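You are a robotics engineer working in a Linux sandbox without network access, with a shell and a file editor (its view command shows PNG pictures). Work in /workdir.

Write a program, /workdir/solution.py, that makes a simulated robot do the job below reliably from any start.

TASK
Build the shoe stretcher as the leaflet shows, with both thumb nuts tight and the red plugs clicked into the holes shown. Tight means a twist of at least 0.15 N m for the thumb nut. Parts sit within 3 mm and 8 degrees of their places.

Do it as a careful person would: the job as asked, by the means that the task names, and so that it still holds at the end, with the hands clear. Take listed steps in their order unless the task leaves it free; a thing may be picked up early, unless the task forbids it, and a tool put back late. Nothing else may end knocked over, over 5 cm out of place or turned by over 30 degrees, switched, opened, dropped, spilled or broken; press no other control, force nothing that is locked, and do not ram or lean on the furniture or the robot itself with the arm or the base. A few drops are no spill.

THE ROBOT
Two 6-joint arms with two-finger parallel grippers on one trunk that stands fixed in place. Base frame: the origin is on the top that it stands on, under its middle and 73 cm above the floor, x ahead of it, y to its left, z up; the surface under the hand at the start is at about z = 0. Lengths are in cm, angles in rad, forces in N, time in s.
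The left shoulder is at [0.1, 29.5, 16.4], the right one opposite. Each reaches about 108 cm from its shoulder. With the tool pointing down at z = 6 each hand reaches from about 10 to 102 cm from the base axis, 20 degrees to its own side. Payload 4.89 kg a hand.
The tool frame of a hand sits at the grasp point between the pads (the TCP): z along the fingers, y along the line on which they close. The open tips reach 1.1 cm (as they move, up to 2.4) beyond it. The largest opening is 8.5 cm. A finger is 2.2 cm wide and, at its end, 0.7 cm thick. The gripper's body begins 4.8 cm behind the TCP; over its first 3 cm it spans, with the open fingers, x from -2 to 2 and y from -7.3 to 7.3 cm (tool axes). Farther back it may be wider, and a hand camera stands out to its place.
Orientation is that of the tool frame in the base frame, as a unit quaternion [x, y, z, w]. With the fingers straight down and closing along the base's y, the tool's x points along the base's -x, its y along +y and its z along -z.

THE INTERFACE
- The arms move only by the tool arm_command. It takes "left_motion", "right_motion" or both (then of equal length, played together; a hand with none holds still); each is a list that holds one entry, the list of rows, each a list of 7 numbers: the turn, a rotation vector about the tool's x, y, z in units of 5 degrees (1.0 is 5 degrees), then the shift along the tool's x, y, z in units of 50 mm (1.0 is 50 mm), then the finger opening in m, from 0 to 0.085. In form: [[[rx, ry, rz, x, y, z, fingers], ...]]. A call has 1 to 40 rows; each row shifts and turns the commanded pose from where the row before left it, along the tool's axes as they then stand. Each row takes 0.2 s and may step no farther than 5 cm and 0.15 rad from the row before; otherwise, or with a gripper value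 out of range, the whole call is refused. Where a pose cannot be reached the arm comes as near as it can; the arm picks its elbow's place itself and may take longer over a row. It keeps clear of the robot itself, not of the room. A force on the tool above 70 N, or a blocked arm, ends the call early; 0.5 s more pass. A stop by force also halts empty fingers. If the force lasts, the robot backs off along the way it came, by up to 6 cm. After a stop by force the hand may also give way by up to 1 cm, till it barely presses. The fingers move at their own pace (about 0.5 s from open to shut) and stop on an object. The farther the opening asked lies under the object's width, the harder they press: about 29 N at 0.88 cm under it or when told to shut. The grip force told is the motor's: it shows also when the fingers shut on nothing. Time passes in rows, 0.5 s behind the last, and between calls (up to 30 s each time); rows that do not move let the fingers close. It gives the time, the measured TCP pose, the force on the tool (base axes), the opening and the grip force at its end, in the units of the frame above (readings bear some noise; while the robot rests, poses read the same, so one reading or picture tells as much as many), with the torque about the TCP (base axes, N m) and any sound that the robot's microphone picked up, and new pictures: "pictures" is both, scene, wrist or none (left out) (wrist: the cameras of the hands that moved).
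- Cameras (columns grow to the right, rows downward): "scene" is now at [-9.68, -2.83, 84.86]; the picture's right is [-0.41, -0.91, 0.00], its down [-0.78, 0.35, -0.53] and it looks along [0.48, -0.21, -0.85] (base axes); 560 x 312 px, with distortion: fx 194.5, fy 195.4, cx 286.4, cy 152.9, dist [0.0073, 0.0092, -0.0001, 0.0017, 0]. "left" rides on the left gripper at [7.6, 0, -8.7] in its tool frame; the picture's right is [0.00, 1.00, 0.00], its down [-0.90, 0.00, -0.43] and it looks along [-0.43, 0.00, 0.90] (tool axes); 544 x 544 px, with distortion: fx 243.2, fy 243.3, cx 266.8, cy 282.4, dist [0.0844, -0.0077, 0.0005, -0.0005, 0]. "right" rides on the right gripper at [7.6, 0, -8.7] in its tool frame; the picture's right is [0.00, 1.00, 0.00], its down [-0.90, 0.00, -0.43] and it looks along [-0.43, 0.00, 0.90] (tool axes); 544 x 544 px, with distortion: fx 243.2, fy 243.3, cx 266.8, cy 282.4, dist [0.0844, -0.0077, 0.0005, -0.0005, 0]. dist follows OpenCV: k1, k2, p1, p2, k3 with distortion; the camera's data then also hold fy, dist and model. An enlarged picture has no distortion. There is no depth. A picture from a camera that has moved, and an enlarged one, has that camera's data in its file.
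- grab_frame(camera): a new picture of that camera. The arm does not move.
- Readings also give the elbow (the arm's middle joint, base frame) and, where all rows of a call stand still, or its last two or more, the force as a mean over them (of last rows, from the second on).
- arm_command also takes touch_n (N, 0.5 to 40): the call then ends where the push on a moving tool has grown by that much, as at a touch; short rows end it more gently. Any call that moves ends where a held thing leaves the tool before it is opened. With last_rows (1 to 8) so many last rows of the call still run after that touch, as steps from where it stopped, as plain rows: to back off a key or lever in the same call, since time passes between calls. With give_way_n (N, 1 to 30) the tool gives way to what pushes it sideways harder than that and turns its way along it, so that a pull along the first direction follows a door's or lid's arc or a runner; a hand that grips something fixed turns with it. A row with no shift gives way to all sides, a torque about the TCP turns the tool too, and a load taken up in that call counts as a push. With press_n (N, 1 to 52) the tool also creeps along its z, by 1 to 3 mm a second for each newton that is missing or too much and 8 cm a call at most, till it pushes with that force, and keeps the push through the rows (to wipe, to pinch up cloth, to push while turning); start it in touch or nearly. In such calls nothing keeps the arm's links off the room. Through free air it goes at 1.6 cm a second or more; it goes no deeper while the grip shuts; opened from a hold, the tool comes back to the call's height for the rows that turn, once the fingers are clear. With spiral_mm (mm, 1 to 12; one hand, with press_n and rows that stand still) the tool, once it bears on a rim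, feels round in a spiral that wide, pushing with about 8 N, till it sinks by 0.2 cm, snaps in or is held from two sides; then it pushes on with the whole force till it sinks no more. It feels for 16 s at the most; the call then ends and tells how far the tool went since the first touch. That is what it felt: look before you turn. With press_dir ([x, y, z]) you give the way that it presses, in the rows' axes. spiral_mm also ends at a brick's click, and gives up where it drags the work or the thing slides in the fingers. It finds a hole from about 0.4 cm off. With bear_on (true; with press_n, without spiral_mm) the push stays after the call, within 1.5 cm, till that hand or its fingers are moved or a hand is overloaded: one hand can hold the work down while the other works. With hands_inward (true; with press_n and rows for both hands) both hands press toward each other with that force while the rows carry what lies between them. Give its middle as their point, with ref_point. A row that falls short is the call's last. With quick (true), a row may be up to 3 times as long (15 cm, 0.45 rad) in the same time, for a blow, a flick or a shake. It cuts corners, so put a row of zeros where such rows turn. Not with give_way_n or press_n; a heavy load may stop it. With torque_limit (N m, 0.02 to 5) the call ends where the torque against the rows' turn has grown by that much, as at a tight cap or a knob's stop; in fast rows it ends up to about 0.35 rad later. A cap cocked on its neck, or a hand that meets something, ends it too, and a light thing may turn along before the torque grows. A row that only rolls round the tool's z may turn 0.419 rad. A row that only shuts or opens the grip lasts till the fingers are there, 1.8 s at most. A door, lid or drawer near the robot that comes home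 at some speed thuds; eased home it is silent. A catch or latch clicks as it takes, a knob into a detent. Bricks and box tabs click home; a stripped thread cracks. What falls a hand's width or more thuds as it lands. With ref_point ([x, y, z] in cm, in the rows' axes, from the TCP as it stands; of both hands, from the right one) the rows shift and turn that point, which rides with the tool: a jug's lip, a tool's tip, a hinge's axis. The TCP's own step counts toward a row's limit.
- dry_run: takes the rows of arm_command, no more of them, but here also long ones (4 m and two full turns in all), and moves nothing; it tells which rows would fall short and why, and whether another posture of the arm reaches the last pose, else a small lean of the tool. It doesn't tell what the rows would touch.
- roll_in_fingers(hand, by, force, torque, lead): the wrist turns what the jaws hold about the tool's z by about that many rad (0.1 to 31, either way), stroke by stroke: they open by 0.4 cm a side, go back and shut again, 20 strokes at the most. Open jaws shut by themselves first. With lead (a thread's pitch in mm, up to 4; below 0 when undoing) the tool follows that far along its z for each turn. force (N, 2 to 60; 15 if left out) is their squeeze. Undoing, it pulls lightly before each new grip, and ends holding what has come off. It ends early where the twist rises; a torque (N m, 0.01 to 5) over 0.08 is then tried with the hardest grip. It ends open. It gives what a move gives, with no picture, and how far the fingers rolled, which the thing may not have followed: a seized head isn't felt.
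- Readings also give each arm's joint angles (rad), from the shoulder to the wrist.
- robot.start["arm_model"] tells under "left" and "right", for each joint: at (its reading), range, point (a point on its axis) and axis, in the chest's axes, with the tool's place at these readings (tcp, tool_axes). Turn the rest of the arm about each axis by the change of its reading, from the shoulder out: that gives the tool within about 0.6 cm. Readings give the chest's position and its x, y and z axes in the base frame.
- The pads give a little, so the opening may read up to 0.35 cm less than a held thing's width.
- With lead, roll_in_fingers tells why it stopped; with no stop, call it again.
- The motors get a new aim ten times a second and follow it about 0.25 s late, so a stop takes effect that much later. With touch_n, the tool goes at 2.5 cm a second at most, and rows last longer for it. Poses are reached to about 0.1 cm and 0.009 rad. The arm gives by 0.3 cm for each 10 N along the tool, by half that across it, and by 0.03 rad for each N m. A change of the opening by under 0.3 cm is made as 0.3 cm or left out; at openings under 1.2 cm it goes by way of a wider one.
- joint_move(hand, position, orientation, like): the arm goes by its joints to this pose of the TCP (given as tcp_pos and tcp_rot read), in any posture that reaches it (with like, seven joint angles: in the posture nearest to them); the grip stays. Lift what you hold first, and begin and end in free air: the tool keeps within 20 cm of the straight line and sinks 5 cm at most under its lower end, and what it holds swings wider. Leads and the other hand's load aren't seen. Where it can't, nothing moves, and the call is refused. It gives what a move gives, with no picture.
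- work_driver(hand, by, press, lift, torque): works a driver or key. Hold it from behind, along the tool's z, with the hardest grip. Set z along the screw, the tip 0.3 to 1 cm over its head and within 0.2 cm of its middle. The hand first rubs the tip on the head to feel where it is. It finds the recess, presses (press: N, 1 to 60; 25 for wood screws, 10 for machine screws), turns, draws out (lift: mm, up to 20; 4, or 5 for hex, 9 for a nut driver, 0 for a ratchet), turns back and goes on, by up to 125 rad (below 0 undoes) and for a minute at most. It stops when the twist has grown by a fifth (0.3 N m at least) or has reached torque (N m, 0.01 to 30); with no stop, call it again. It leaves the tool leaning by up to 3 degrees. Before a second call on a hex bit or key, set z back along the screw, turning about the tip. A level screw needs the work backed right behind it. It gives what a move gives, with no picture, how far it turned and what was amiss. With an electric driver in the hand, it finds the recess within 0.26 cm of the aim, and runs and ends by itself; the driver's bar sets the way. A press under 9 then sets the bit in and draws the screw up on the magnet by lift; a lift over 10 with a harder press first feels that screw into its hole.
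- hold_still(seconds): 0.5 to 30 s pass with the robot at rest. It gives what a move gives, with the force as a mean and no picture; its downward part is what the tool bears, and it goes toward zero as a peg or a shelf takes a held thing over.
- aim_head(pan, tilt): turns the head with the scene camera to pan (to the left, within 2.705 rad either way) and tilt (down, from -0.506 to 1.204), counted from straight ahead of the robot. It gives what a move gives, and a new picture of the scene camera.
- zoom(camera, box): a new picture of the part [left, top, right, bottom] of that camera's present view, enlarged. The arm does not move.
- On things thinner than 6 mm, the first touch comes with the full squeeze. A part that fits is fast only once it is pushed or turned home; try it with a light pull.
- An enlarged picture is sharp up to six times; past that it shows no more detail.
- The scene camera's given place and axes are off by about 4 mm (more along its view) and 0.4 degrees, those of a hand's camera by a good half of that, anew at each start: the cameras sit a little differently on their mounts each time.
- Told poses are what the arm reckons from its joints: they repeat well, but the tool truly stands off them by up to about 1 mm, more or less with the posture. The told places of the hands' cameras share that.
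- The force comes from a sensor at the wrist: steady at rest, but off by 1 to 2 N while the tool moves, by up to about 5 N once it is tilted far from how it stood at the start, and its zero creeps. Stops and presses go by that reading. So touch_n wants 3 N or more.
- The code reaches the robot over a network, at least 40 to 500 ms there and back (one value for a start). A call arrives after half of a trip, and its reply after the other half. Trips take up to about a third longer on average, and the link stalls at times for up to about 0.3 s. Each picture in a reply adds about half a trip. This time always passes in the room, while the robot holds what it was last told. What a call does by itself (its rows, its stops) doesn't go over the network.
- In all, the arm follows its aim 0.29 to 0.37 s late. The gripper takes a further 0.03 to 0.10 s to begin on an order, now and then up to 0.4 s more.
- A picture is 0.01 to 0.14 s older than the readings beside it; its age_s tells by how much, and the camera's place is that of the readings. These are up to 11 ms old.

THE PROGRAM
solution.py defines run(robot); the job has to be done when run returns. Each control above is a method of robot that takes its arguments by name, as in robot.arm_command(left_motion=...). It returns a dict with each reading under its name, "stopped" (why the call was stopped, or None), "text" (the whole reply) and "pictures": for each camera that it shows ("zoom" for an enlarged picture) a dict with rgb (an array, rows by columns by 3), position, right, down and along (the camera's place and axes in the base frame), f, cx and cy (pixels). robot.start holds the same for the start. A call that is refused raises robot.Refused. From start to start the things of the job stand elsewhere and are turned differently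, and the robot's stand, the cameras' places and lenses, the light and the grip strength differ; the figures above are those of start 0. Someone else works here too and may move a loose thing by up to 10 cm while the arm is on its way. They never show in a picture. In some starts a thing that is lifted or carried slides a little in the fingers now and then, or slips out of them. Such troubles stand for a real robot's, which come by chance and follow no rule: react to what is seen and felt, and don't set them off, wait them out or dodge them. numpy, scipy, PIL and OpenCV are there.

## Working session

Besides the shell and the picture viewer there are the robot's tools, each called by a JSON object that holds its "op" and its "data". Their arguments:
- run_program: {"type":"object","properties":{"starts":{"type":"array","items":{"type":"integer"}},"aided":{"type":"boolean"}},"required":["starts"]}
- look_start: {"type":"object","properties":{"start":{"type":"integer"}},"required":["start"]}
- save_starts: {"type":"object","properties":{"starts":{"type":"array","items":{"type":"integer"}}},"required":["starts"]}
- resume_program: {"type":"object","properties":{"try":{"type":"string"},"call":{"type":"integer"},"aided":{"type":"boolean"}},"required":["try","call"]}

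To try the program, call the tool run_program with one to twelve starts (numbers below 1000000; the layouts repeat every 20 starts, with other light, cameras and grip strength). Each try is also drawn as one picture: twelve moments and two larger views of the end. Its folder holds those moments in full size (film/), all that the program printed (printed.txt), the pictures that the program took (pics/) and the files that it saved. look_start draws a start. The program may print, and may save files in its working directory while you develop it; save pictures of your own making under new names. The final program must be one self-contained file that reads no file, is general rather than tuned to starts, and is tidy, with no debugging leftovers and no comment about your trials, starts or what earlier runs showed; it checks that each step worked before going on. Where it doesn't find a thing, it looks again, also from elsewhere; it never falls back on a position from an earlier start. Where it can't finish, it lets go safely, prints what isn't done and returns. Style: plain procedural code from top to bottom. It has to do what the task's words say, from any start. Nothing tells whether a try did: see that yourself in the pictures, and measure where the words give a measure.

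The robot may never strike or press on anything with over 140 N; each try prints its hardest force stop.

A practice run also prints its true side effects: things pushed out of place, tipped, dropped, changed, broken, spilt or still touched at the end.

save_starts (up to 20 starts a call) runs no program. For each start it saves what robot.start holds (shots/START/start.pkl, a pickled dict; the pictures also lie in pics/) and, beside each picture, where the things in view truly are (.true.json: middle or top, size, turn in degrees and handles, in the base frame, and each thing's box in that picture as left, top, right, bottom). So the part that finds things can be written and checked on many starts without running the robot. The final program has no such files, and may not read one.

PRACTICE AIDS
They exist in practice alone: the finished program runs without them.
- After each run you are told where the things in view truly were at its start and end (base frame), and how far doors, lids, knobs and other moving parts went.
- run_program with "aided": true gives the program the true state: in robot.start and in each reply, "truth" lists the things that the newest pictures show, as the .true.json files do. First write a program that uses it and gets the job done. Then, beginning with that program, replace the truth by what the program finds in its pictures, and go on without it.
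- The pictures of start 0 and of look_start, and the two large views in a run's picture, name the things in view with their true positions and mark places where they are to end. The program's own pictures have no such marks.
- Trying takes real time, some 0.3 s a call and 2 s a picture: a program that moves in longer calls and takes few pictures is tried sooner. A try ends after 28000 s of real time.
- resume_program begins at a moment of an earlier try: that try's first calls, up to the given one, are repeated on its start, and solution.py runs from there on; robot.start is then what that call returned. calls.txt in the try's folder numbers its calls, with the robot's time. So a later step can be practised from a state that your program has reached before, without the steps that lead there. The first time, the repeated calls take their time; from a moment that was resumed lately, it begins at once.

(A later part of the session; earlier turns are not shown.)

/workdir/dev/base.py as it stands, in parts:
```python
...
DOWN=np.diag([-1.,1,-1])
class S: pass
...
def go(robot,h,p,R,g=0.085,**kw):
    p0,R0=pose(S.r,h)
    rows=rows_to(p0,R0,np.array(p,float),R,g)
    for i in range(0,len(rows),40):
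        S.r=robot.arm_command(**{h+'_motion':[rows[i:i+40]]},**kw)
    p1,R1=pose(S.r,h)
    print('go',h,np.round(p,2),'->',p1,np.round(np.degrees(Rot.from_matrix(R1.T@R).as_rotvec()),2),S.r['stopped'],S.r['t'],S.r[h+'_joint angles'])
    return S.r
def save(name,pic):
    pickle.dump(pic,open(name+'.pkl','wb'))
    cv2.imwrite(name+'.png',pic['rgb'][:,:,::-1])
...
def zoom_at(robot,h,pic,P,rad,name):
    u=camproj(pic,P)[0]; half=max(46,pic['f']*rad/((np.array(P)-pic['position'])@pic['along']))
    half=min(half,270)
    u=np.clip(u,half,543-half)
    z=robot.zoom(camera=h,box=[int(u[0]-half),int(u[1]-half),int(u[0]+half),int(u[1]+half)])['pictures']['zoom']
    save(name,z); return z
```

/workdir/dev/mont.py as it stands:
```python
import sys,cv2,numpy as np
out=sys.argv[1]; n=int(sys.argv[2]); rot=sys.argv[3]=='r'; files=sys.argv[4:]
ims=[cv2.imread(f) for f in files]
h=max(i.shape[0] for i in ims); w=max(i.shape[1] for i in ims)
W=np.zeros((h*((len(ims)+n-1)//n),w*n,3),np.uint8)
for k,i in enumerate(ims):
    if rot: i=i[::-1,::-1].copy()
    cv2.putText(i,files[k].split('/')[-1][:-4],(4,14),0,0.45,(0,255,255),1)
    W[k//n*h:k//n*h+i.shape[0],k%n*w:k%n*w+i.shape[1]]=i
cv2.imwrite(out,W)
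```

View /workdir/tmp/a.png

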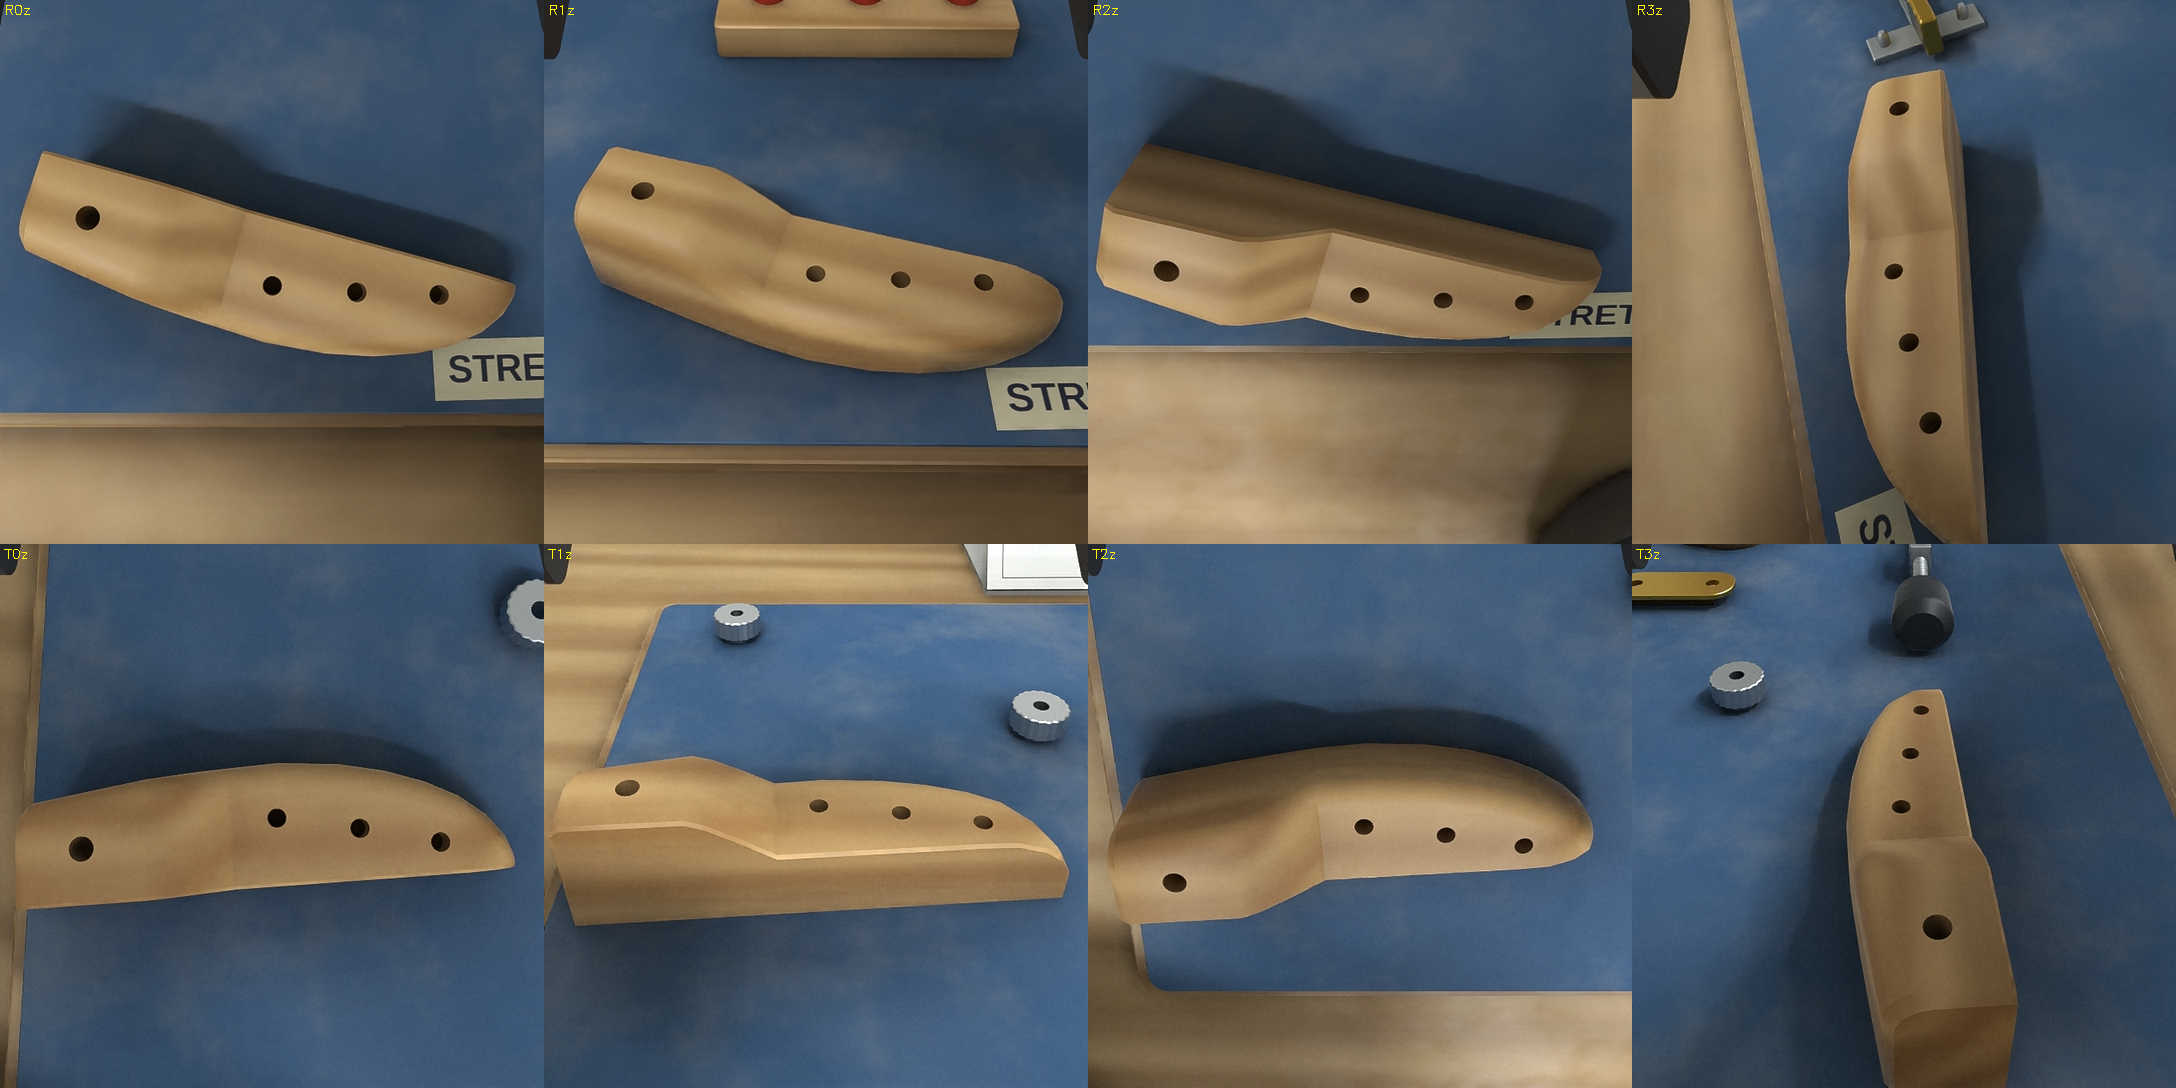

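View /workdir/tmp/b.png

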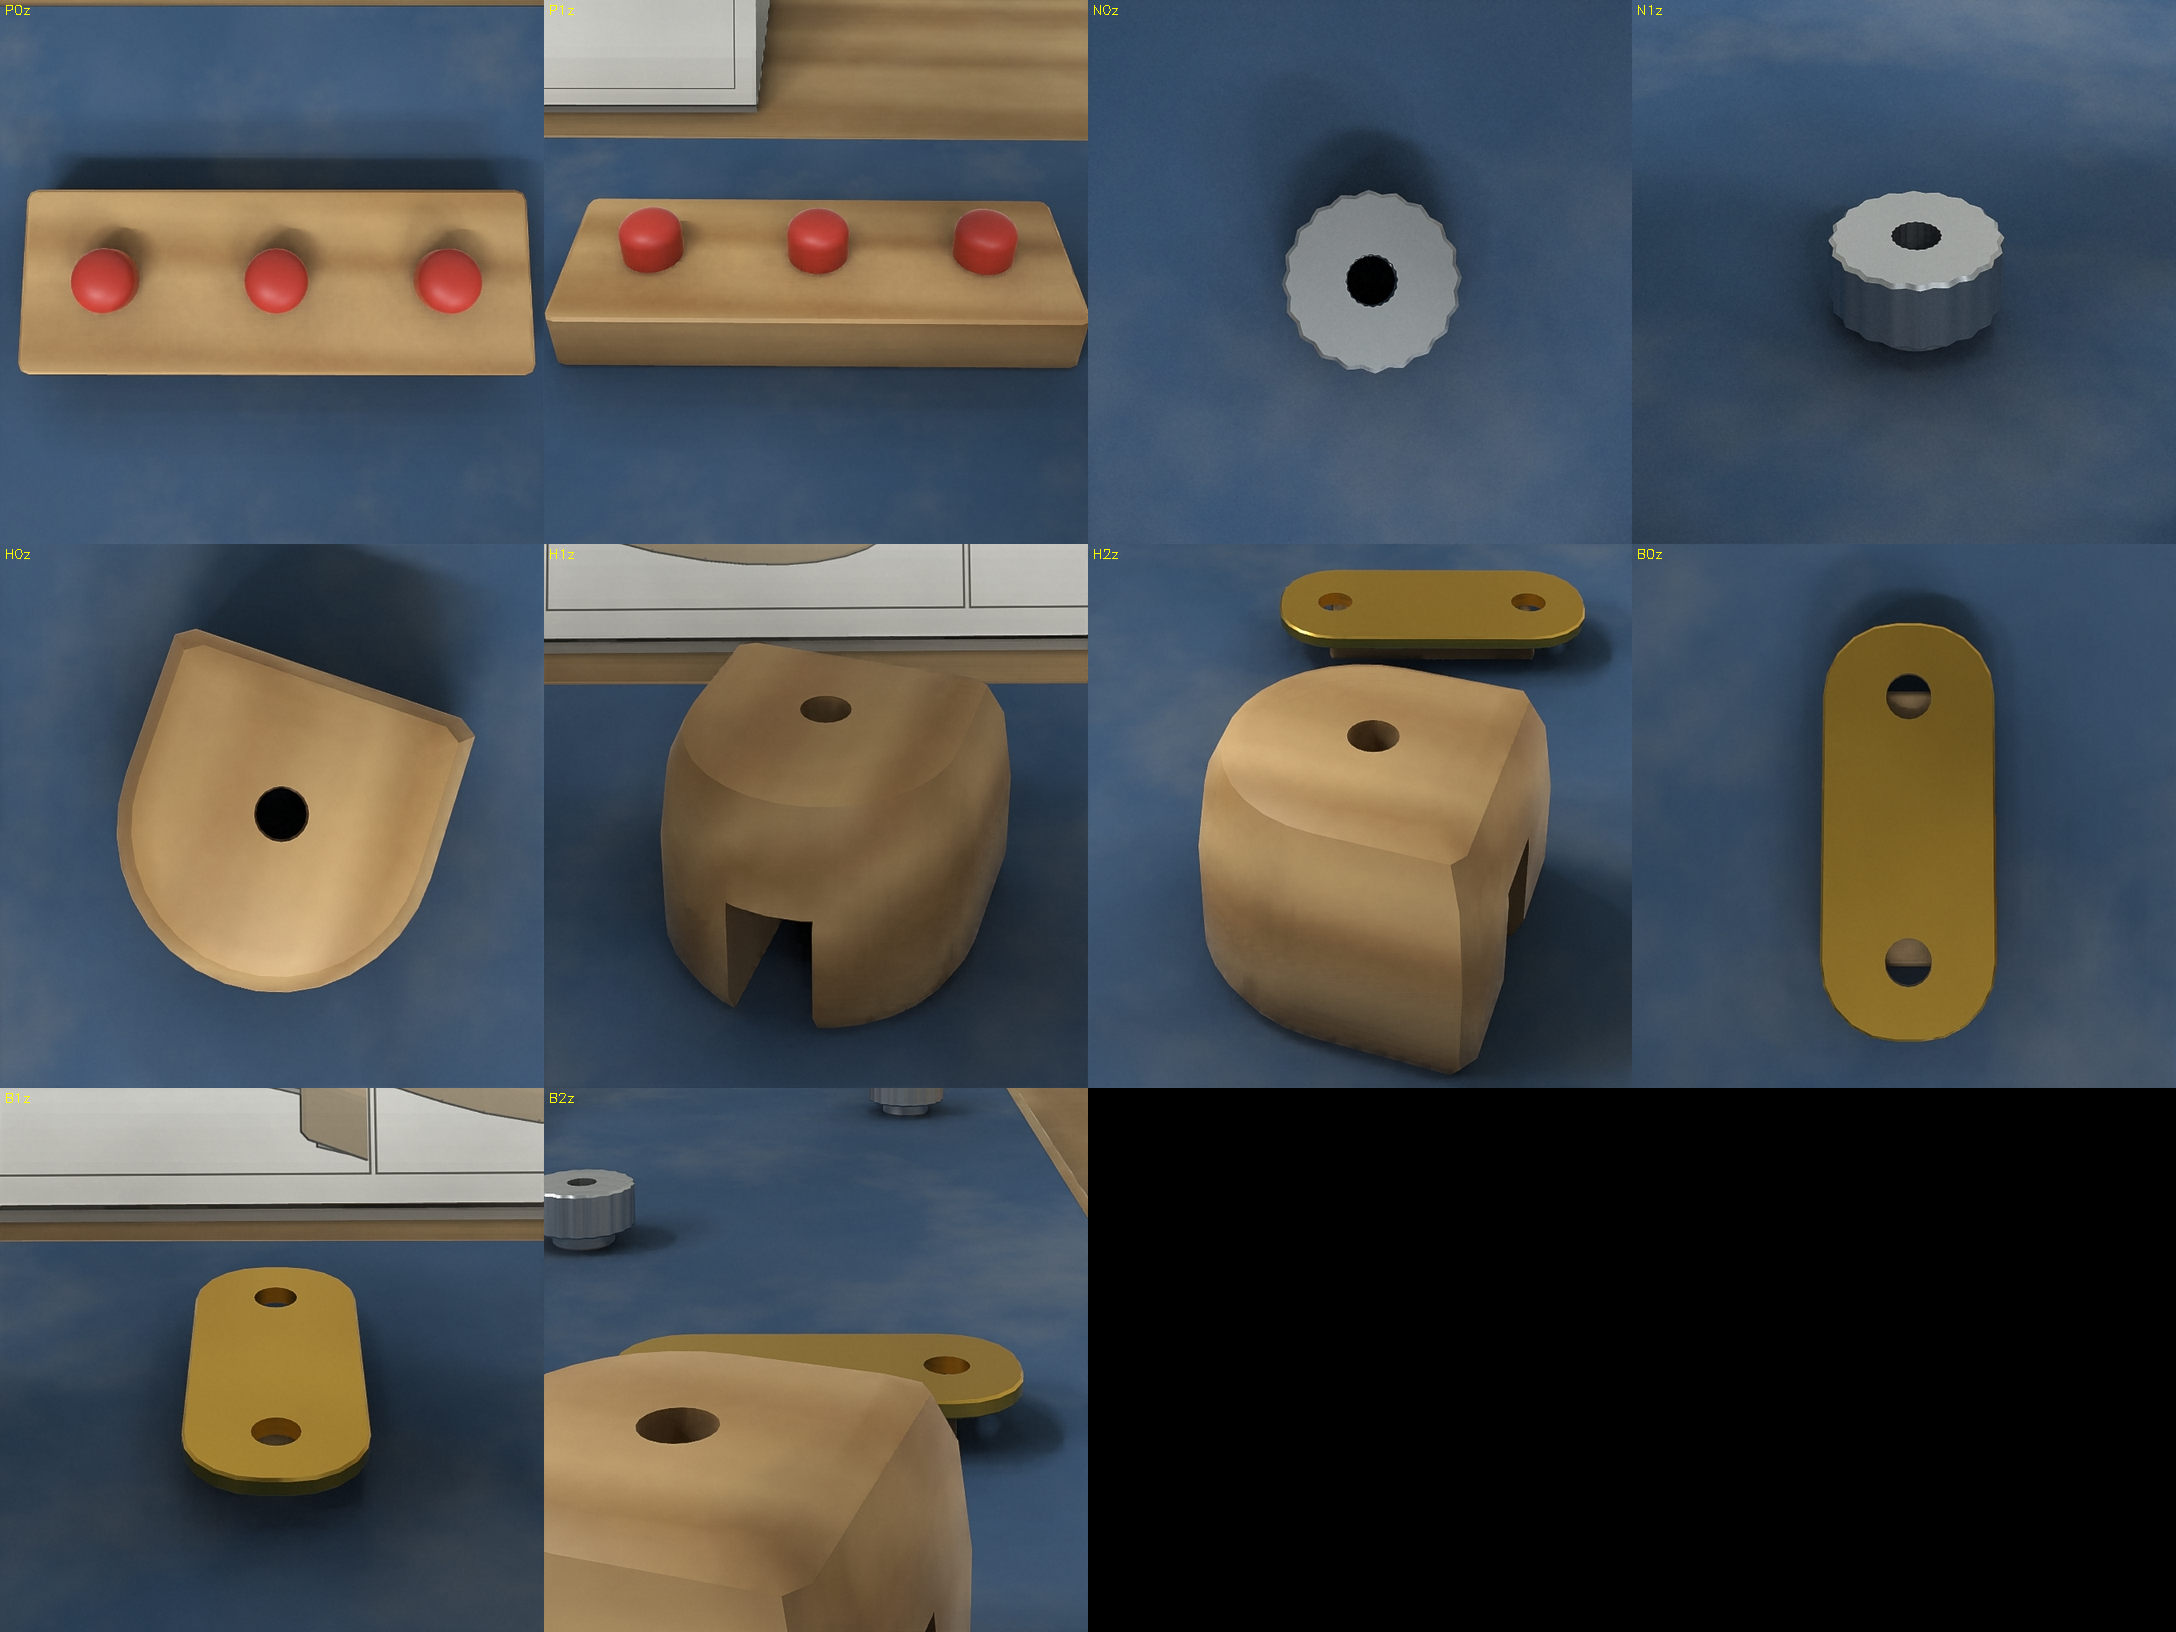

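```bash
cd /workdir; cat > dev/tri.py <<'EOF'
import pickle,numpy as np
def ld(run,n): return pickle.load(open(f'/workdir/runs/{run}/{n}.pkl','rb'))
def ray(p,u,v,flip=True):
    u%=544; v%=544
    if flip: u,v=543-u,543-v
    d=p['along']+p['right']*(u-p['cx'])/p['f']+p['down']*(v-p['cy'])/p['f']
    return p['position'],d/np.linalg.norm(d)
def tri(run,*obs):
    A=np.zeros((3,3));b=np.zeros(3);rs=[]
    for n,u,v in obs:
        o,d=ray(ld(run,n),u,v); M=np.eye(3)-np.outer(d,d); A+=M;b+=M@o; rs.append((o,M))
    X=np.linalg.solve(A,b)
    return X,max(np.linalg.norm(M@(X-o)) for o,M in rs)
def onz(run,n,u,v,z):
    o,d=ray(ld(run,n),u,v); return o+d*(z-o[2])/d[2]
EOF
cat > tmp/t1.py <<'EOF'
import sys; sys.path.insert(0,'dev')
from tri import *
r='004_start8'
def sp(X): return np.round([-(X[1]+0.5),X[0]-29,X[2]-1],2)
for name,obs in {
 'studL top':[('S01z',1051,171),('S02z',1131,171),('S11z',1025,658),('S12z',1156,655),('S21z',1066,1353),('S22z',1118,1353)],
 'studR top':[('S01z',1063,398),('S02z',1119,399),('S11z',1061,795),('S12z',1118,793),('S21z',1049,1542),('S22z',1134,1542)],
 'heelpin top':[('S00z',485,280),('S01z',586,283),('S10z',479,774),('S11z',591,773),('S20z',483,1406),('S21z',588,1407)],
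 'pinL':[('S02z',1470,194),('S12z',1467,818),('S22z',1473,1251)],
 'pinR':[('S02z',1473,370),('S12z',1481,958),('S22z',1468,1404)],
 'plate RL':[('S01z',948,152),('S11z',942,810),('S21z',958,1193)],
 'plate RR':[('S01z',955,412),('S11z',969,1023),('S21z',948,1423)],
 'plate FL':[('S02z',1237,152),('S12z',1239,808),('S22z',1227,1195)],
 'plate FR':[('S02z',1229,412),('S12z',1210,1021),('S22z',1237,1425)],
 'fplate RL':[('S02z',1431,164),('S12z',1429,818),('S22z',1435,1208)],
 'fplate FL':[('S02z',1503,164),('S12z',1499,818),('S22z',1508,1208)],
 'fplate RR':[('S02z',1434,401),('S12z',1441,1011),('S22z',1430,1415)],
 'fplate FR':[('S02z',1507,401),('S12z',1524,1011),('S22z',1499,1415)],
 'car RL':[('S00z',399,254),('S10z',402,819),('S20z',399,1336)],
 'car RR':[('S00z',400,307),('S10z',397,857),('S20z',399,1383)],
 'car FL':[('S01z',678,256),('S11z',675,817),('S21z',679,1337)],
 'car FR':[('S01z',676,309),('S11z',672,855),('S21z',677,1383)],
 'wedge RL':[('S02z',1444,264),('S12z',1444,834),('S22z',1441,1345)],
 'wedge FR':[('S02z',1575,299),('S12z',1577,858),('S22z',1573,1370)],
 'knob end':[('S00z',60,279),('S10z',54,869),('S20z',58,1340)],
 'knob neck':[('S00z',227,279),('S10z',225,868),('S20z',225,1339)],
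 'rod':[('S02z',1441,281),('S12z',1440,868),('S22z',1438,1340)],
 'thread startR':[('S11z',1052,846),('S12z',1128,844),('S21z',1036,1497),('S22z',1147,1497)],
}.items():
    X,e=tri(r,*obs); print(name,sp(X),round(e,3))
r='005_start8'
def fr(X,c,yaw):
    a=np.radians(yaw); d=X-np.array([*c,1.0]); return np.round([d[0]*np.cos(a)+d[1]*np.sin(a),-d[0]*np.sin(a)+d[1]*np.cos(a),d[2]],2)
for name,obs in {
 'stud':[('R0z',88,218),('R1z',643,190),('R2z',1166,271),('R3z',1899,108)],
 'h1':[('R0z',272,286),('R1z',816,273),('R2z',1360,295),('R3z',1893,271)],
 'h2':[('R0z',357,292),('R1z',901,279),('R2z',1443,300),('R3z',1909,342)],
 'h3':[('R0z',439,294),('R1z',984,282),('R2z',1524,302),('R3z',1930,423)],
 'rear in':[('R0z',43,154),('R1z',615,148),('R2z',1106,208),('R3z',1941,71)],
 'step in':[('R0z',245,213),('R1z',792,214),('R2z',1333,234),('R3z',1953,230)],
}.items():
    X,e=tri(r,*obs); print(name,fr(X,(24.4,-26.9),-105),round(e,3))
for name,obs in {
 'stud':[('T0z',81,849),('T1z',627,788),('T2z',1174,882),('T3z',1937,927)],
 'h1':[('T0z',277,818),('T1z',819,805),('T2z',1364,827),('T3z',1901,806)],
 'h2':[('T0z',360,828),('T1z',901,813),('T2z',1446,835),('T3z',1910,753)],
 'h3':[('T0z',440,842),('T1z',983,822),('T2z',1524,846),('T3z',1921,710)],
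 'step in':[('T0z',233,888),('T1z',778,855),('T2z',1326,880),('T3z',1971,836)],
}.items():
    X,e=tri(r,*obs); print(name,fr(X,(29.8,25.9),-86),round(e,3))
print('heel hole',tri(r,('H0z',281,814),('H1z',826,709),('H2z',1373,736)))
print('plate',tri(r,('B0z',1909,696),('B1z',275,1297),('H2z',1528,602)),tri(r,('B0z',1908,962),('B1z',276,1431),('H2z',1335,601)))
print('nut',tri(r,('N0z',1372,281),('N1z',1916,236)))
EOF
python3 tmp/t1.py
cat dev/base.py > solution.py; cat >> solution.py <<'EOF'
def run(robot):
    S.r=robot.start
    T={t['name']:t for t in robot.start['truth']}
    go(robot,'left',[45,50,35],DOWN)
    go(robot,'right',[36,-14,12],DOWN)
    def show(tag,r):
        S.r=r
        print(tag,r['t'],r['right_tcp_pos'],r['right_tcp_rot'],r['right_force'],r['right_wrist_torque'],r['right_grip_width'],r['right_grasp_force'],r['stopped'])
    def cmd(rows,**kw): return robot.arm_command(right_motion=[rows],**kw)
    for i in range(4): show('hold',robot.hold_still(seconds=0.5))
    for i in range(3): show('zero',cmd([[0,0,0,0,0,0,0.085]]))
    for i in range(5): show('y+.02',cmd([[0,0,0,0,0.004,0,0.085]]))
    for i in range(5): show('y-.05',cmd([[0,0,0,0,-0.01,0,0.085]]))
    for i in range(4): show('x+.1',cmd([[0,0,0,0.02,0,0,0.085]]))
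    for i in range(3):
        show('y+4',cmd([[0,0,0,0,0.8,0,0.085]])); show('hold',robot.hold_still(seconds=1))
        show('y-4',cmd([[0,0,0,0,-0.8,0,0.085]])); show('hold',robot.hold_still(seconds=1))
    for i in range(4): show('rx+.2',cmd([[0.04,0,0,0,0,0,0.085]]))
    for w in [0.085,0.05,0.035,0.02,0.0]:
        go(robot,'right',[36,-14,5],DOWN,w); show('hold',robot.hold_still(seconds=0.5))
        r=cmd([[0,0,0,0,0,0.02,w]]*35,touch_n=3); show(f'touch {w}',r); print(r['text'][:300])
        show('hold',robot.hold_still(seconds=0.5))
        show('zero',cmd([[0,0,0,0,0,0,w]]))
        show('up1',cmd([[0,0,0,0,0,-0.2,w]]))
        show('hold',robot.hold_still(seconds=0.5))
        save(f'fing{int(w*1000)}',robot.grab_frame(camera='right')['pictures']['right'])
    print(S.r.keys()); print(S.r['text'])
    go(robot,'right',[45,-50,35],DOWN)
    r=robot.aim_head(pan=0,tilt=1.1); save('scene',r['pictures']['scene'])
    zoom_at(robot,'scene',r['pictures']['scene'],np.array(T['blue work board']['centre']),45,'scenez')
EOF
```

```text
studL top [4.61 1.91 6.  ] 0.117
studR top [ 4.61 -2.36  6.05] 0.105
heelpin top [-4.61 -0.2   4.51] 0.082
pinL [11.67  1.82  1.15] 0.042
pinR [11.67 -2.24  1.15] 0.059
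plate RL [3.33 2.91 0.34] 0.05
plate RR [ 3.33 -3.3   0.41] 0.068
plate FL [5.97 2.9  0.35] 0.042
plate FR [ 5.96 -3.29  0.43] 0.048
fplate RL [10.81  2.6   0.37] 0.053
fplate FL [12.56  2.6   0.38] 0.06
fplate RR [10.81 -3.02  0.42] 0.053
fplate FR [12.54 -3.01  0.43] 0.053
car RL [-6.06  0.37  2.56] 0.053
car RR [-6.13 -0.79  2.61] 0.112
car FL [-3.03  0.37  2.6 ] 0.052
car FR [-3.04 -0.78  2.63] 0.038
wedge RL [10.92  0.12  2.42] 0.09
wedge FR [13.85 -0.58  2.39] 0.088
knob end [-13.87  -0.23   1.62] 0.041
knob neck [-10.    -0.21   1.62] 0.025
rod [10.89 -0.21  1.65] 0.058
thread startR [ 4.61 -2.35  4.66] 0.112
stud [-5.75  0.25  4.23] 0.19
h1 [ 0.16 -0.29  2.62] 0.18
h2 [2.81 0.22 2.61] 0.184
h3 [5.36 0.82 2.6 ] 0.169
rear in [-7.67  1.8   4.06] 0.204
step in [-1.24  1.73  2.61] 0.217
stud [-5.64 -0.49  4.12] 0.063
h1 [ 0.2  -0.    2.55] 0.069
h2 [ 2.82 -0.5   2.53] 0.056
h3 [ 5.32 -1.11  2.54] 0.07
step in [-1.24 -2.05  2.54] 0.081
heel hole (array([41.14908073, -2.04079074,  4.97852456]), np.float64(0.11885616493212095))
plate (array([44.59486191,  6.87702227,  1.87722617]), np.float64(0.12917518190982727)) (array([40.31454425,  6.89012671,  1.89204769]), np.float64(0.14664229964171024))
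nut (array([37.04914517, 16.40536643,  2.33594503]), np.float64(0.010053405339778654))
```

{"op": "run_program", "data": {"starts": [8], "aided": true}}

```text
start 8: the program ran to its end; ended at 102 s after 82 calls; force stops 0; side effects: none; picture: runs/006_start8/film.png
truly, at the start (base frame, cm): stretcher spindle middle [29.0, -0.5, 4.0], turned -90.0 degrees; left wooden toe half middle [29.8, 25.9, 3.1], turned -86.0 degrees; right wooden toe half middle [24.4, -26.9, 3.1], turned -105.0 degrees; brass hinge plate middle [42.5, 7.0, 1.9], turned -90.0 degrees; wooden heel block middle [41.0, -1.8, 3.1], turned -18.0 degrees; thumb nut middle [37.2, 16.6, 1.7], turned -124.0 degrees; thumb nut middle [45.3, 30.0, 1.7], turned 101.0 degrees; stretcher leaflet middle [61.6, -5.2, 13.3], turned -89.0 degrees; drilled plug block middle [40.5, -29.0, 1.9], turned -90.0 degrees; blue work board middle [34.5, -3.0, 0.9], turned -90.0 degrees
truly, at the end (base frame, cm): stretcher spindle middle [29.0, -0.5, 4.0], turned -90.0 degrees; left wooden toe half middle [29.8, 25.9, 3.1], turned -86.0 degrees; right wooden toe half middle [24.4, -26.9, 3.1], turned -105.0 degrees; brass hinge plate middle [42.5, 7.0, 1.9], turned -90.0 degrees; wooden heel block middle [41.0, -1.8, 3.1], turned -19.0 degrees; thumb nut middle [37.2, 16.6, 1.7], turned -124.0 degrees; thumb nut middle [45.3, 30.0, 1.7], turned 101.0 degrees; red bunion plug middle [40.5, -24.4, 3.0], turned -90.0 degrees; red bunion plug middle [40.5, -29.0, 3.0], turned -90.0 degrees; red bunion plug middle [40.5, -33.6, 3.0], turned -90.0 degrees; drilled plug block middle [40.5, -29.0, 1.9], turned -90.0 degrees
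, 0.421]
hold 89.4 [36.02, -14.01, 4.97] [0.0, 1.0, -0.002, -0.003] [-0.2, 0.0, -0.7] [0.0, -0.05, -0.01] 0.0 32.8 None
touch 0.0 93.6 [35.97, -13.98, 3.41] [0.0, 1.0, -0.003, -0.003] [0.2, -0.1, 0.7] [0.01, 0.0, 0.01] 0.0 32.5 stopped in row 18 (right hand): the force on the tool changed by as much as was asked; the commanded pose now lies on the row's line, as far along as the tool got
t: 93.6
left_tcp_pos: [44.98, 49.96, 35.01]
left_tcp_rot: [0.0, 1.0, -0.001, 0.0]
left_force: [0.0, -0.4, -0.3]
left_wrist_torque: [0.06, 0.0, -0.02]
left_grip_width: 8.53
left_grasp_force: 0.1
left_joint angles: [-0.546, -0.278, 0.0, 1.799, 1.52, 1.569, -0.546]
left_elbow: [-3.6, 35.28, 57.3]
right
hold 94.6 [35.97, -13.98, 3.41] [0.0, 1.0, -0.003, -0.004] [0.4, 0.1, 0.1] [-0.02, 0.05, 0.0] 0.0 32.9 None
zero 95.5 [35.97, -13.98, 3.41] [0.001, 1.0, -0.003, -0.004] [0.0, 0.1, 0.3] [-0.02, -0.01, 0.01] 0.0 32.8 None
up1 96.5 [35.99, -13.99, 4.45] [0.0, 1.0, -0.003, -0.003] [0.7, -0.3, -0.5] [0.03, 0.09, -0.02] 0.0 32.6 None
hold 97.5 [35.99, -13.99, 4.45] [0.0, 1.0, -0.003, -0.003] [0.3, -0.1, -0.3] [0.01, 0.02, -0.02] 0.0 32.6 None
dict_keys(['stopped', 'text', 't', 'left_tcp_pos', 'left_tcp_rot', 'left_force', 'left_mean force', 'left_wrist_torque', 'left_grip_width', 'left_grasp_force', 'left_joint angles', 'left_elbow', 'right_tcp_pos', 'right_tcp_rot', 'right_force', 'right_mean force', 'right_wrist_torque', 'right_grip_width', 'right_grasp_force', 'right_joint angles', 'right_elbow', 'chest position', 'chest axes', 'head pan, tilt', 'truth', 'pictures'])
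t: 97.5
left_tcp_pos: [44.98, 49.97, 35.01]
left_tcp_rot: [0.0, 1.0, -0.001, 0.0]
left_force: [-0.1, -0.3, -0.4]
left_mean force: [0.06, -0.48, -0.31]
left_wrist_torque: [0.05, 0.0, -0.02]
left_grip_width: 8.53
left_grasp_force: 0.0
left_joint angles: [-0.546, -0.278, 0.0, 1.799, 1.52, 1.569, -0.546]
left_elbow: [-3.6, 35.28, 57.3]
right_tcp_pos: [35.99, -13.99, 4.45]
right_tcp_rot: [0.0, 1.0, -0.003, -0.003]
right_force: [0.3, -0.1, -0.3]
right_mean force: [0.58, -0.11, -0.25]
right_wrist_torque: [0.01, 0.02, -0.02]
right_grip_width: 0.0
right_grasp_force: 32.6
right_joint angles: [0.421, 0.089, 0.0, 2.354, 2.435, 1.573, 0.421]
right_elbow: [9.2, -39.79, 58.69]
chest position: [-0.0, -0.01, 16.39]
chest axes: [[1.0, 0.0, 0.0], [0.0, 1.0, 0.0], [0.0, 0.0, 1.0]]
head pan, tilt: [0.033, 1.094]
go right [ 45 -50  35] -> [ 44.97 -50.09  34.92] [0.34 0.11 0.  ] None 101.1 [-0.552, -0.279, 0.0, 1.803, 1.522, 1.566, -0.552]
```

```bash
cd /workdir; cat runs/006_start8/printed.txt | grep -v '^left_'
```

```text
go left [45 50 35] -> [44.94 50.   35.04] [-0.34  0.11  0.  ] None 2.3 [-0.55, -0.279, 0.0, 1.799, 1.52, 1.566, -0.55]
go right [ 36 -14  12] -> [ 35.97 -13.99  12.03] [-0.11  0.23 -0.11] None 5.2 [0.421, -0.079, 0.0, 2.262, 2.187, 1.574, 0.422]
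hold 6.3 [35.98, -14.02, 12.03] [0.001, 1.0, 0.0, 0.001] [0.7, -0.3, -0.2] [0.05, 0.09, 0.01] 8.53 0.1 None
hold 7.3 [35.98, -14.02, 12.03] [0.001, 1.0, 0.0, 0.001] [0.8, -0.8, 0.0] [0.12, 0.09, 0.01] 8.53 0.1 None
hold 8.4 [35.98, -14.02, 12.03] [0.001, 1.0, 0.0, 0.001] [0.7, -0.5, -0.1] [0.08, 0.09, 0.01] 8.53 0.1 None
hold 9.4 [35.98, -14.02, 12.03] [0.001, 1.0, 0.0, 0.001] [0.5, -0.4, 0.1] [0.06, 0.06, 0.01] 8.53 0.0 None
zero 10.3 [35.98, -14.02, 12.03] [0.001, 1.0, 0.0, 0.001] [0.7, -0.4, -0.2] [0.05, 0.09, 0.0] 8.53 0.0 None
zero 11.2 [35.98, -14.02, 12.03] [0.001, 1.0, 0.0, 0.001] [0.8, -0.6, 0.0] [0.09, 0.1, 0.01] 8.53 0.1 None
zero 12.2 [35.98, -14.02, 12.03] [0.001, 1.0, 0.0, 0.001] [0.7, -0.2, 0.0] [0.04, 0.09, 0.01] 8.53 0.1 None
y+.02 13.1 [35.98, -14.02, 12.03] [0.001, 1.0, 0.0, 0.001] [0.9, -0.4, -0.4] [0.06, 0.11, 0.01] 8.53 0.1 None
y+.02 14.0 [35.98, -14.02, 12.03] [0.001, 1.0, 0.0, 0.001] [0.8, -0.1, 0.3] [0.03, 0.09, 0.0] 8.53 0.0 None
y+.02 15.0 [35.99, -13.93, 12.04] [0.001, 1.0, 0.0, 0.001] [0.6, -0.3, 0.0] [0.05, 0.07, 0.01] 8.53 0.0 None
y+.02 15.9 [35.99, -13.93, 12.04] [0.001, 1.0, 0.0, 0.001] [0.4, -0.2, 0.1] [0.04, 0.04, 0.01] 8.53 0.0 None
y+.02 16.8 [35.99, -13.93, 12.04] [0.001, 1.0, 0.0, 0.001] [0.6, 0.0, -0.2] [0.02, 0.06, 0.01] 8.53 0.1 None
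y-.05 17.7 [35.99, -13.93, 12.04] [0.001, 1.0, 0.0, 0.001] [0.5, -0.3, 0.0] [0.05, 0.05, 0.01] 8.53 0.0 None
y-.05 18.6 [35.99, -14.03, 12.03] [0.001, 1.0, 0.0, 0.001] [0.5, 0.1, -0.5] [-0.01, 0.05, 0.01] 8.53 0.0 None
y-.05 19.5 [35.99, -14.03, 12.03] [0.001, 1.0, 0.0, 0.001] [0.8, 0.0, -0.6] [0.01, 0.11, 0.01] 8.53 0.0 None
y-.05 20.4 [35.96, -14.12, 12.03] [0.001, 1.0, 0.0, 0.001] [0.7, -0.1, 0.1] [0.02, 0.09, 0.01] 8.53 0.0 None
y-.05 21.3 [35.96, -14.12, 12.02] [0.001, 1.0, 0.0, 0.001] [0.7, -0.1, -0.2] [0.02, 0.1, 0.0] 8.53 0.1 None
x+.1 22.2 [35.88, -14.11, 12.02] [0.001, 1.0, 0.0, 0.001] [0.6, 0.0, -0.3] [0.01, 0.07, 0.01] 8.53 0.0 None
x+.1 23.1 [35.79, -14.1, 12.03] [0.001, 1.0, 0.0, 0.001] [0.2, -0.8, -0.3] [0.13, 0.02, -0.01] 8.53 0.1 None
x+.1 24.0 [35.66, -14.13, 12.01] [0.001, 1.0, 0.0, 0.001] [0.4, -0.5, -0.6] [0.09, 0.05, 0.0] 8.53 0.0 None
x+.1 24.9 [35.59, -14.15, 12.01] [0.001, 1.0, 0.0, 0.001] [0.4, 0.2, -0.7] [-0.01, 0.03, -0.01] 8.53 0.0 None
y+4 25.8 [35.53, -10.16, 12.02] [0.001, 1.0, -0.002, 0.001] [0.4, -0.6, -0.6] [0.09, 0.04, -0.01] 8.53 0.0 None
hold 27.4 [35.55, -10.16, 12.02] [0.001, 1.0, 0.0, 0.001] [0.5, -0.5, -0.1] [0.07, 0.06, -0.01] 8.53 0.1 None
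y-4 28.3 [35.54, -14.19, 12.0] [0.001, 1.0, 0.002, 0.0] [0.3, 0.3, -0.6] [-0.06, 0.06, -0.02] 8.53 0.1 None
hold 29.8 [35.54, -14.18, 12.01] [0.001, 1.0, 0.0, 0.001] [0.4, 0.3, -0.6] [-0.05, 0.06, -0.02] 8.53 0.0 None
y+4 30.8 [35.59, -10.16, 12.04] [0.001, 1.0, -0.001, 0.001] [-0.4, -0.6, -0.1] [0.1, -0.07, -0.01] 8.53 0.0 None
hold 32.3 [35.59, -10.17, 12.04] [0.001, 1.0, 0.0, 0.001] [-0.2, -1.0, 0.1] [0.14, -0.05, -0.01] 8.53 0.0 None
y-4 33.2 [35.59, -14.15, 12.02] [0.001, 1.0, 0.002, 0.0] [-0.2, 0.3, 0.1] [-0.03, -0.03, -0.01] 8.53 0.1 None
hold 34.8 [35.52, -14.17, 12.04] [0.001, 1.0, 0.0, 0.001] [-0.2, 0.6, 0.1] [-0.09, -0.02, -0.01] 8.53 0.0 None
y+4 35.7 [35.58, -10.21, 12.07] [0.001, 1.0, -0.001, 0.001] [1.0, -0.6, 0.0] [0.09, 0.12, 0.0] 8.53 0.1 None
hold 37.2 [35.58, -10.23, 12.06] [0.001, 1.0, 0.0, 0.001] [0.8, -0.7, 0.1] [0.1, 0.09, 0.0] 8.53 0.1 None
y-4 38.2 [35.55, -14.15, 11.98] [0.001, 1.0, 0.002, 0.001] [-0.2, -0.3, 0.0] [0.03, -0.02, -0.01] 8.53 0.0 None
hold 39.8 [35.56, -14.14, 11.99] [0.001, 1.0, 0.0, 0.001] [0.0, 0.1, 0.0] [0.0, 0.01, 0.0] 8.53 0.1 None
rx+.2 40.7 [35.56, -14.14, 12.0] [0.001, 1.0, 0.0, 0.001] [0.0, 0.2, -0.1] [-0.03, 0.0, -0.01] 8.53 0.1 None
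rx+.2 41.6 [35.56, -14.14, 12.11] [0.001, 1.0, -0.004, 0.001] [-0.1, 0.1, -0.5] [-0.01, -0.02, -0.02] 8.53 0.1 None
rx+.2 42.5 [35.56, -14.14, 12.11] [0.001, 1.0, -0.004, 0.001] [0.0, 0.0, -0.6] [-0.01, 0.01, -0.02] 8.53 0.0 None
rx+.2 43.4 [35.56, -14.13, 12.11] [0.001, 1.0, -0.009, 0.001] [0.1, -0.2, -0.2] [0.03, 0.02, -0.02] 8.53 0.0 None
go right [ 36 -14   5] -> [ 35.97 -14.     4.99] [ 0.11 -0.46 -0.11] None 44.5 [0.415, 0.073, 0.0, 2.351, 2.417, 1.566, 0.417]
hold 45.6 [35.95, -14.01, 4.97] [0.0, 1.0, 0.001, -0.003] [-0.7, -0.7, -0.2] [0.1, -0.12, 0.0] 8.53 0.1 None
touch 0.085 52.2 [36.0, -13.98, 2.12] [0.0, 1.0, 0.001, -0.003] [0.2, -0.4, 0.8] [0.05, 0.01, 0.01] 8.53 0.7 stopped in row 30 (right hand): the force on the tool changed by as much as was asked; the commanded pose now lies on the row's line, as far along as the tool got
t: 52.2
righ
hold 53.2 [36.0, -13.98, 2.12] [0.001, 1.0, 0.001, -0.003] [0.3, -0.5, 0.7] [0.07, 0.01, 0.0] 8.53 0.1 None
zero 54.1 [36.0, -13.98, 2.12] [0.001, 1.0, 0.001, -0.003] [0.2, -0.5, 1.1] [0.07, 0.01, 0.0] 8.53 0.2 None
up1 55.0 [35.96, -13.97, 3.13] [0.001, 1.0, 0.001, -0.003] [0.0, -0.1, -0.7] [0.03, 0.0, -0.02] 8.53 0.0 None
hold 56.1 [35.97, -13.97, 3.13] [0.001, 1.0, 0.001, -0.003] [0.2, -0.1, -0.7] [0.03, 0.02, -0.02] 8.53 0.1 None
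go right [ 36 -14   5] -> [ 36.   -14.03   5.01] [0.23 0.23 0.46] None 57.1 [0.417, 0.07, 0.0, 2.358, 2.431, 1.569, 0.408]
hold 58.2 [35.99, -14.03, 5.01] [-0.004, 1.0, 0.001, 0.001] [-0.1, 0.5, -0.8] [-0.06, -0.01, -0.02] 5.0 0.1 None
touch 0.05 62.9 [36.0, -14.0, 3.14] [-0.003, 1.0, 0.001, 0.001] [0.5, -0.1, 0.4] [-0.01, 0.05, 0.01] 5.0 0.2 stopped in row 21 (right hand): the force on the tool changed by as much as was asked; the commanded pose now lies on the row's line, as far along as the tool got
t: 62.9
righ
hold 64.1 [36.0, -14.0, 3.14] [-0.004, 1.0, 0.001, 0.001] [0.5, -0.5, 0.1] [0.04, 0.06, 0.01] 5.0 0.6 None
zero 65.0 [36.0, -14.0, 3.14] [-0.004, 1.0, 0.001, 0.001] [0.2, -0.2, 0.1] [0.0, 0.03, 0.01] 5.0 0.0 None
up1 65.9 [35.97, -14.03, 4.08] [-0.003, 1.0, 0.001, 0.002] [0.3, -0.1, -1.1] [0.01, 0.03, -0.01] 5.0 0.1 None
hold 66.9 [35.98, -14.03, 4.16] [-0.003, 1.0, 0.001, 0.001] [0.1, -0.1, -0.9] [0.01, 0.0, -0.02] 5.0 0.1 None
go right [ 36 -14   5] -> [ 35.96 -14.01   4.98] [ 0.11  0.23 -0.11] None 68.0 [0.417, 0.072, 0.0, 2.358, 2.433, 1.569, 0.419]
hold 69.0 [35.96, -14.01, 4.98] [0.001, 1.0, 0.001, 0.001] [0.2, 0.0, -0.4] [-0.01, 0.01, -0.02] 3.51 0.1 None
touch 0.035 73.3 [36.02, -14.02, 3.32] [0.001, 1.0, 0.001, 0.001] [-0.1, -0.9, 0.8] [0.11, -0.01, 0.0] 3.51 0.5 stopped in row 19 (right hand): the force on the tool changed by as much as was asked; the commanded pose now lies on the row's line, as far along as the tool got
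t: 73.3
ri
hold 74.3 [36.02, -14.02, 3.32] [0.001, 1.0, 0.001, 0.001] [-0.4, -0.4, 0.2] [0.03, -0.05, 0.0] 3.51 0.1 None
zero 75.2 [36.02, -14.02, 3.32] [0.001, 1.0, 0.001, 0.001] [-0.3, -1.0, 0.1] [0.12, -0.03, 0.01] 3.51 0.3 None
up1 76.2 [35.99, -14.03, 4.33] [0.001, 1.0, 0.001, 0.002] [0.0, -0.5, -0.8] [0.08, -0.01, -0.02] 3.51 0.0 None
hold 77.2 [35.99, -14.03, 4.32] [0.001, 1.0, 0.001, 0.001] [0.0, -0.5, -0.9] [0.07, 0.0, -0.02] 3.51 0.0 None
go right [ 36 -14   5] -> [ 36.01 -14.01   5.  ] [ 0.11  0.23 -0.11] None 78.2 [0.417, 0.072, 0.0, 2.356, 2.431, 1.569, 0.417]
hold 79.3 [36.02, -14.01, 4.99] [0.001, 1.0, 0.001, 0.001] [-0.3, -0.2, -0.7] [0.04, -0.05, -0.01] 2.0 0.0 None
touch 0.02 83.4 [36.03, -14.01, 3.44] [0.001, 1.0, 0.001, 0.001] [0.6, -0.1, 0.4] [0.02, 0.05, 0.0] 2.0 0.0 stopped in row 18 (right hand): the force on the tool changed by as much as was asked; the commanded pose now lies on the row's line, as far along as the tool got
t: 83.4
righ
hold 84.4 [36.03, -14.01, 3.44] [0.001, 1.0, 0.001, 0.001] [0.3, -0.1, 0.3] [0.0, 0.02, 0.01] 2.0 0.0 None
zero 85.3 [36.03, -14.01, 3.44] [0.001, 1.0, 0.001, 0.001] [0.5, 0.0, 0.5] [-0.01, 0.06, 0.01] 2.0 0.0 None
up1 86.2 [36.03, -14.0, 4.45] [0.001, 1.0, 0.001, 0.002] [-0.1, -0.3, -0.7] [0.05, -0.03, -0.01] 2.0 0.0 None
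hold 87.3 [36.03, -14.0, 4.44] [0.001, 1.0, 0.001, 0.001] [-0.1, -0.3, -0.7] [0.05, -0.04, -0.01] 2.0 0.1 None
go right [ 36 -14   5] -> [ 36.   -14.01   4.97] [-0.23 -0.34  0.  ] None 88.3 [0.419, 0.075, 0.0, 2.347, 2.416, 1.573, 0.421]
hold 89.4 [36.02, -14.01, 4.97] [0.0, 1.0, -0.002, -0.003] [-0.2, 0.0, -0.7] [0.0, -0.05, -0.01] 0.0 32.8 None
touch 0.0 93.6 [35.97, -13.98, 3.41] [0.0, 1.0, -0.003, -0.003] [0.2, -0.1, 0.7] [0.01, 0.0, 0.01] 0.0 32.5 stopped in row 18 (right hand): the force on the tool changed by as much as was asked; the commanded pose now lies on the row's line, as far along as the tool got
t: 93.6
right
hold 94.6 [35.97, -13.98, 3.41] [0.0, 1.0, -0.003, -0.004] [0.4, 0.1, 0.1] [-0.02, 0.05, 0.0] 0.0 32.9 None
zero 95.5 [35.97, -13.98, 3.41] [0.001, 1.0, -0.003, -0.004] [0.0, 0.1, 0.3] [-0.02, -0.01, 0.01] 0.0 32.8 None
up1 96.5 [35.99, -13.99, 4.45] [0.0, 1.0, -0.003, -0.003] [0.7, -0.3, -0.5] [0.03, 0.09, -0.02] 0.0 32.6 None
hold 97.5 [35.99, -13.99, 4.45] [0.0, 1.0, -0.003, -0.003] [0.3, -0.1, -0.3] [0.01, 0.02, -0.02] 0.0 32.6 None
dict_keys(['stopped', 'text', 't', 'left_tcp_pos', 'left_tcp_rot', 'left_force', 'left_mean force', 'left_wrist_torque', 'left_grip_width', 'left_grasp_force', 'left_joint angles', 'left_elbow', 'right_tcp_pos', 'right_tcp_rot', 'right_force', 'right_mean force', 'right_wrist_torque', 'right_grip_width', 'right_grasp_force', 'right_joint angles', 'right_elbow', 'chest position', 'chest axes', 'head pan, tilt', 'truth', 'pictures'])
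t: 97.5
right_tcp_pos: [35.99, -13.99, 4.45]
right_tcp_rot: [0.0, 1.0, -0.003, -0.003]
right_force: [0.3, -0.1, -0.3]
right_mean force: [0.58, -0.11, -0.25]
right_wrist_torque: [0.01, 0.02, -0.02]
right_grip_width: 0.0
right_grasp_force: 32.6
right_joint angles: [0.421, 0.089, 0.0, 2.354, 2.435, 1.573, 0.421]
right_elbow: [9.2, -39.79, 58.69]
chest position: [-0.0, -0.01, 16.39]
chest axes: [[1.0, 0.0, 0.0], [0.0, 1.0, 0.0], [0.0, 0.0, 1.0]]
head pan, tilt: [0.033, 1.094]
go right [ 45 -50  35] -> [ 44.97 -50.09  34.92] [0.34 0.11 0.  ] None 101.1 [-0.552, -0.279, 0.0, 1.803, 1.522, 1.566, -0.552]
```

```bash
cd /workdir/runs/006_start8; python3 ../../dev/mont.py ../../tmp/a.png 3 n fing35.png fing20.png scenez.png
```

```text
(no output)
```

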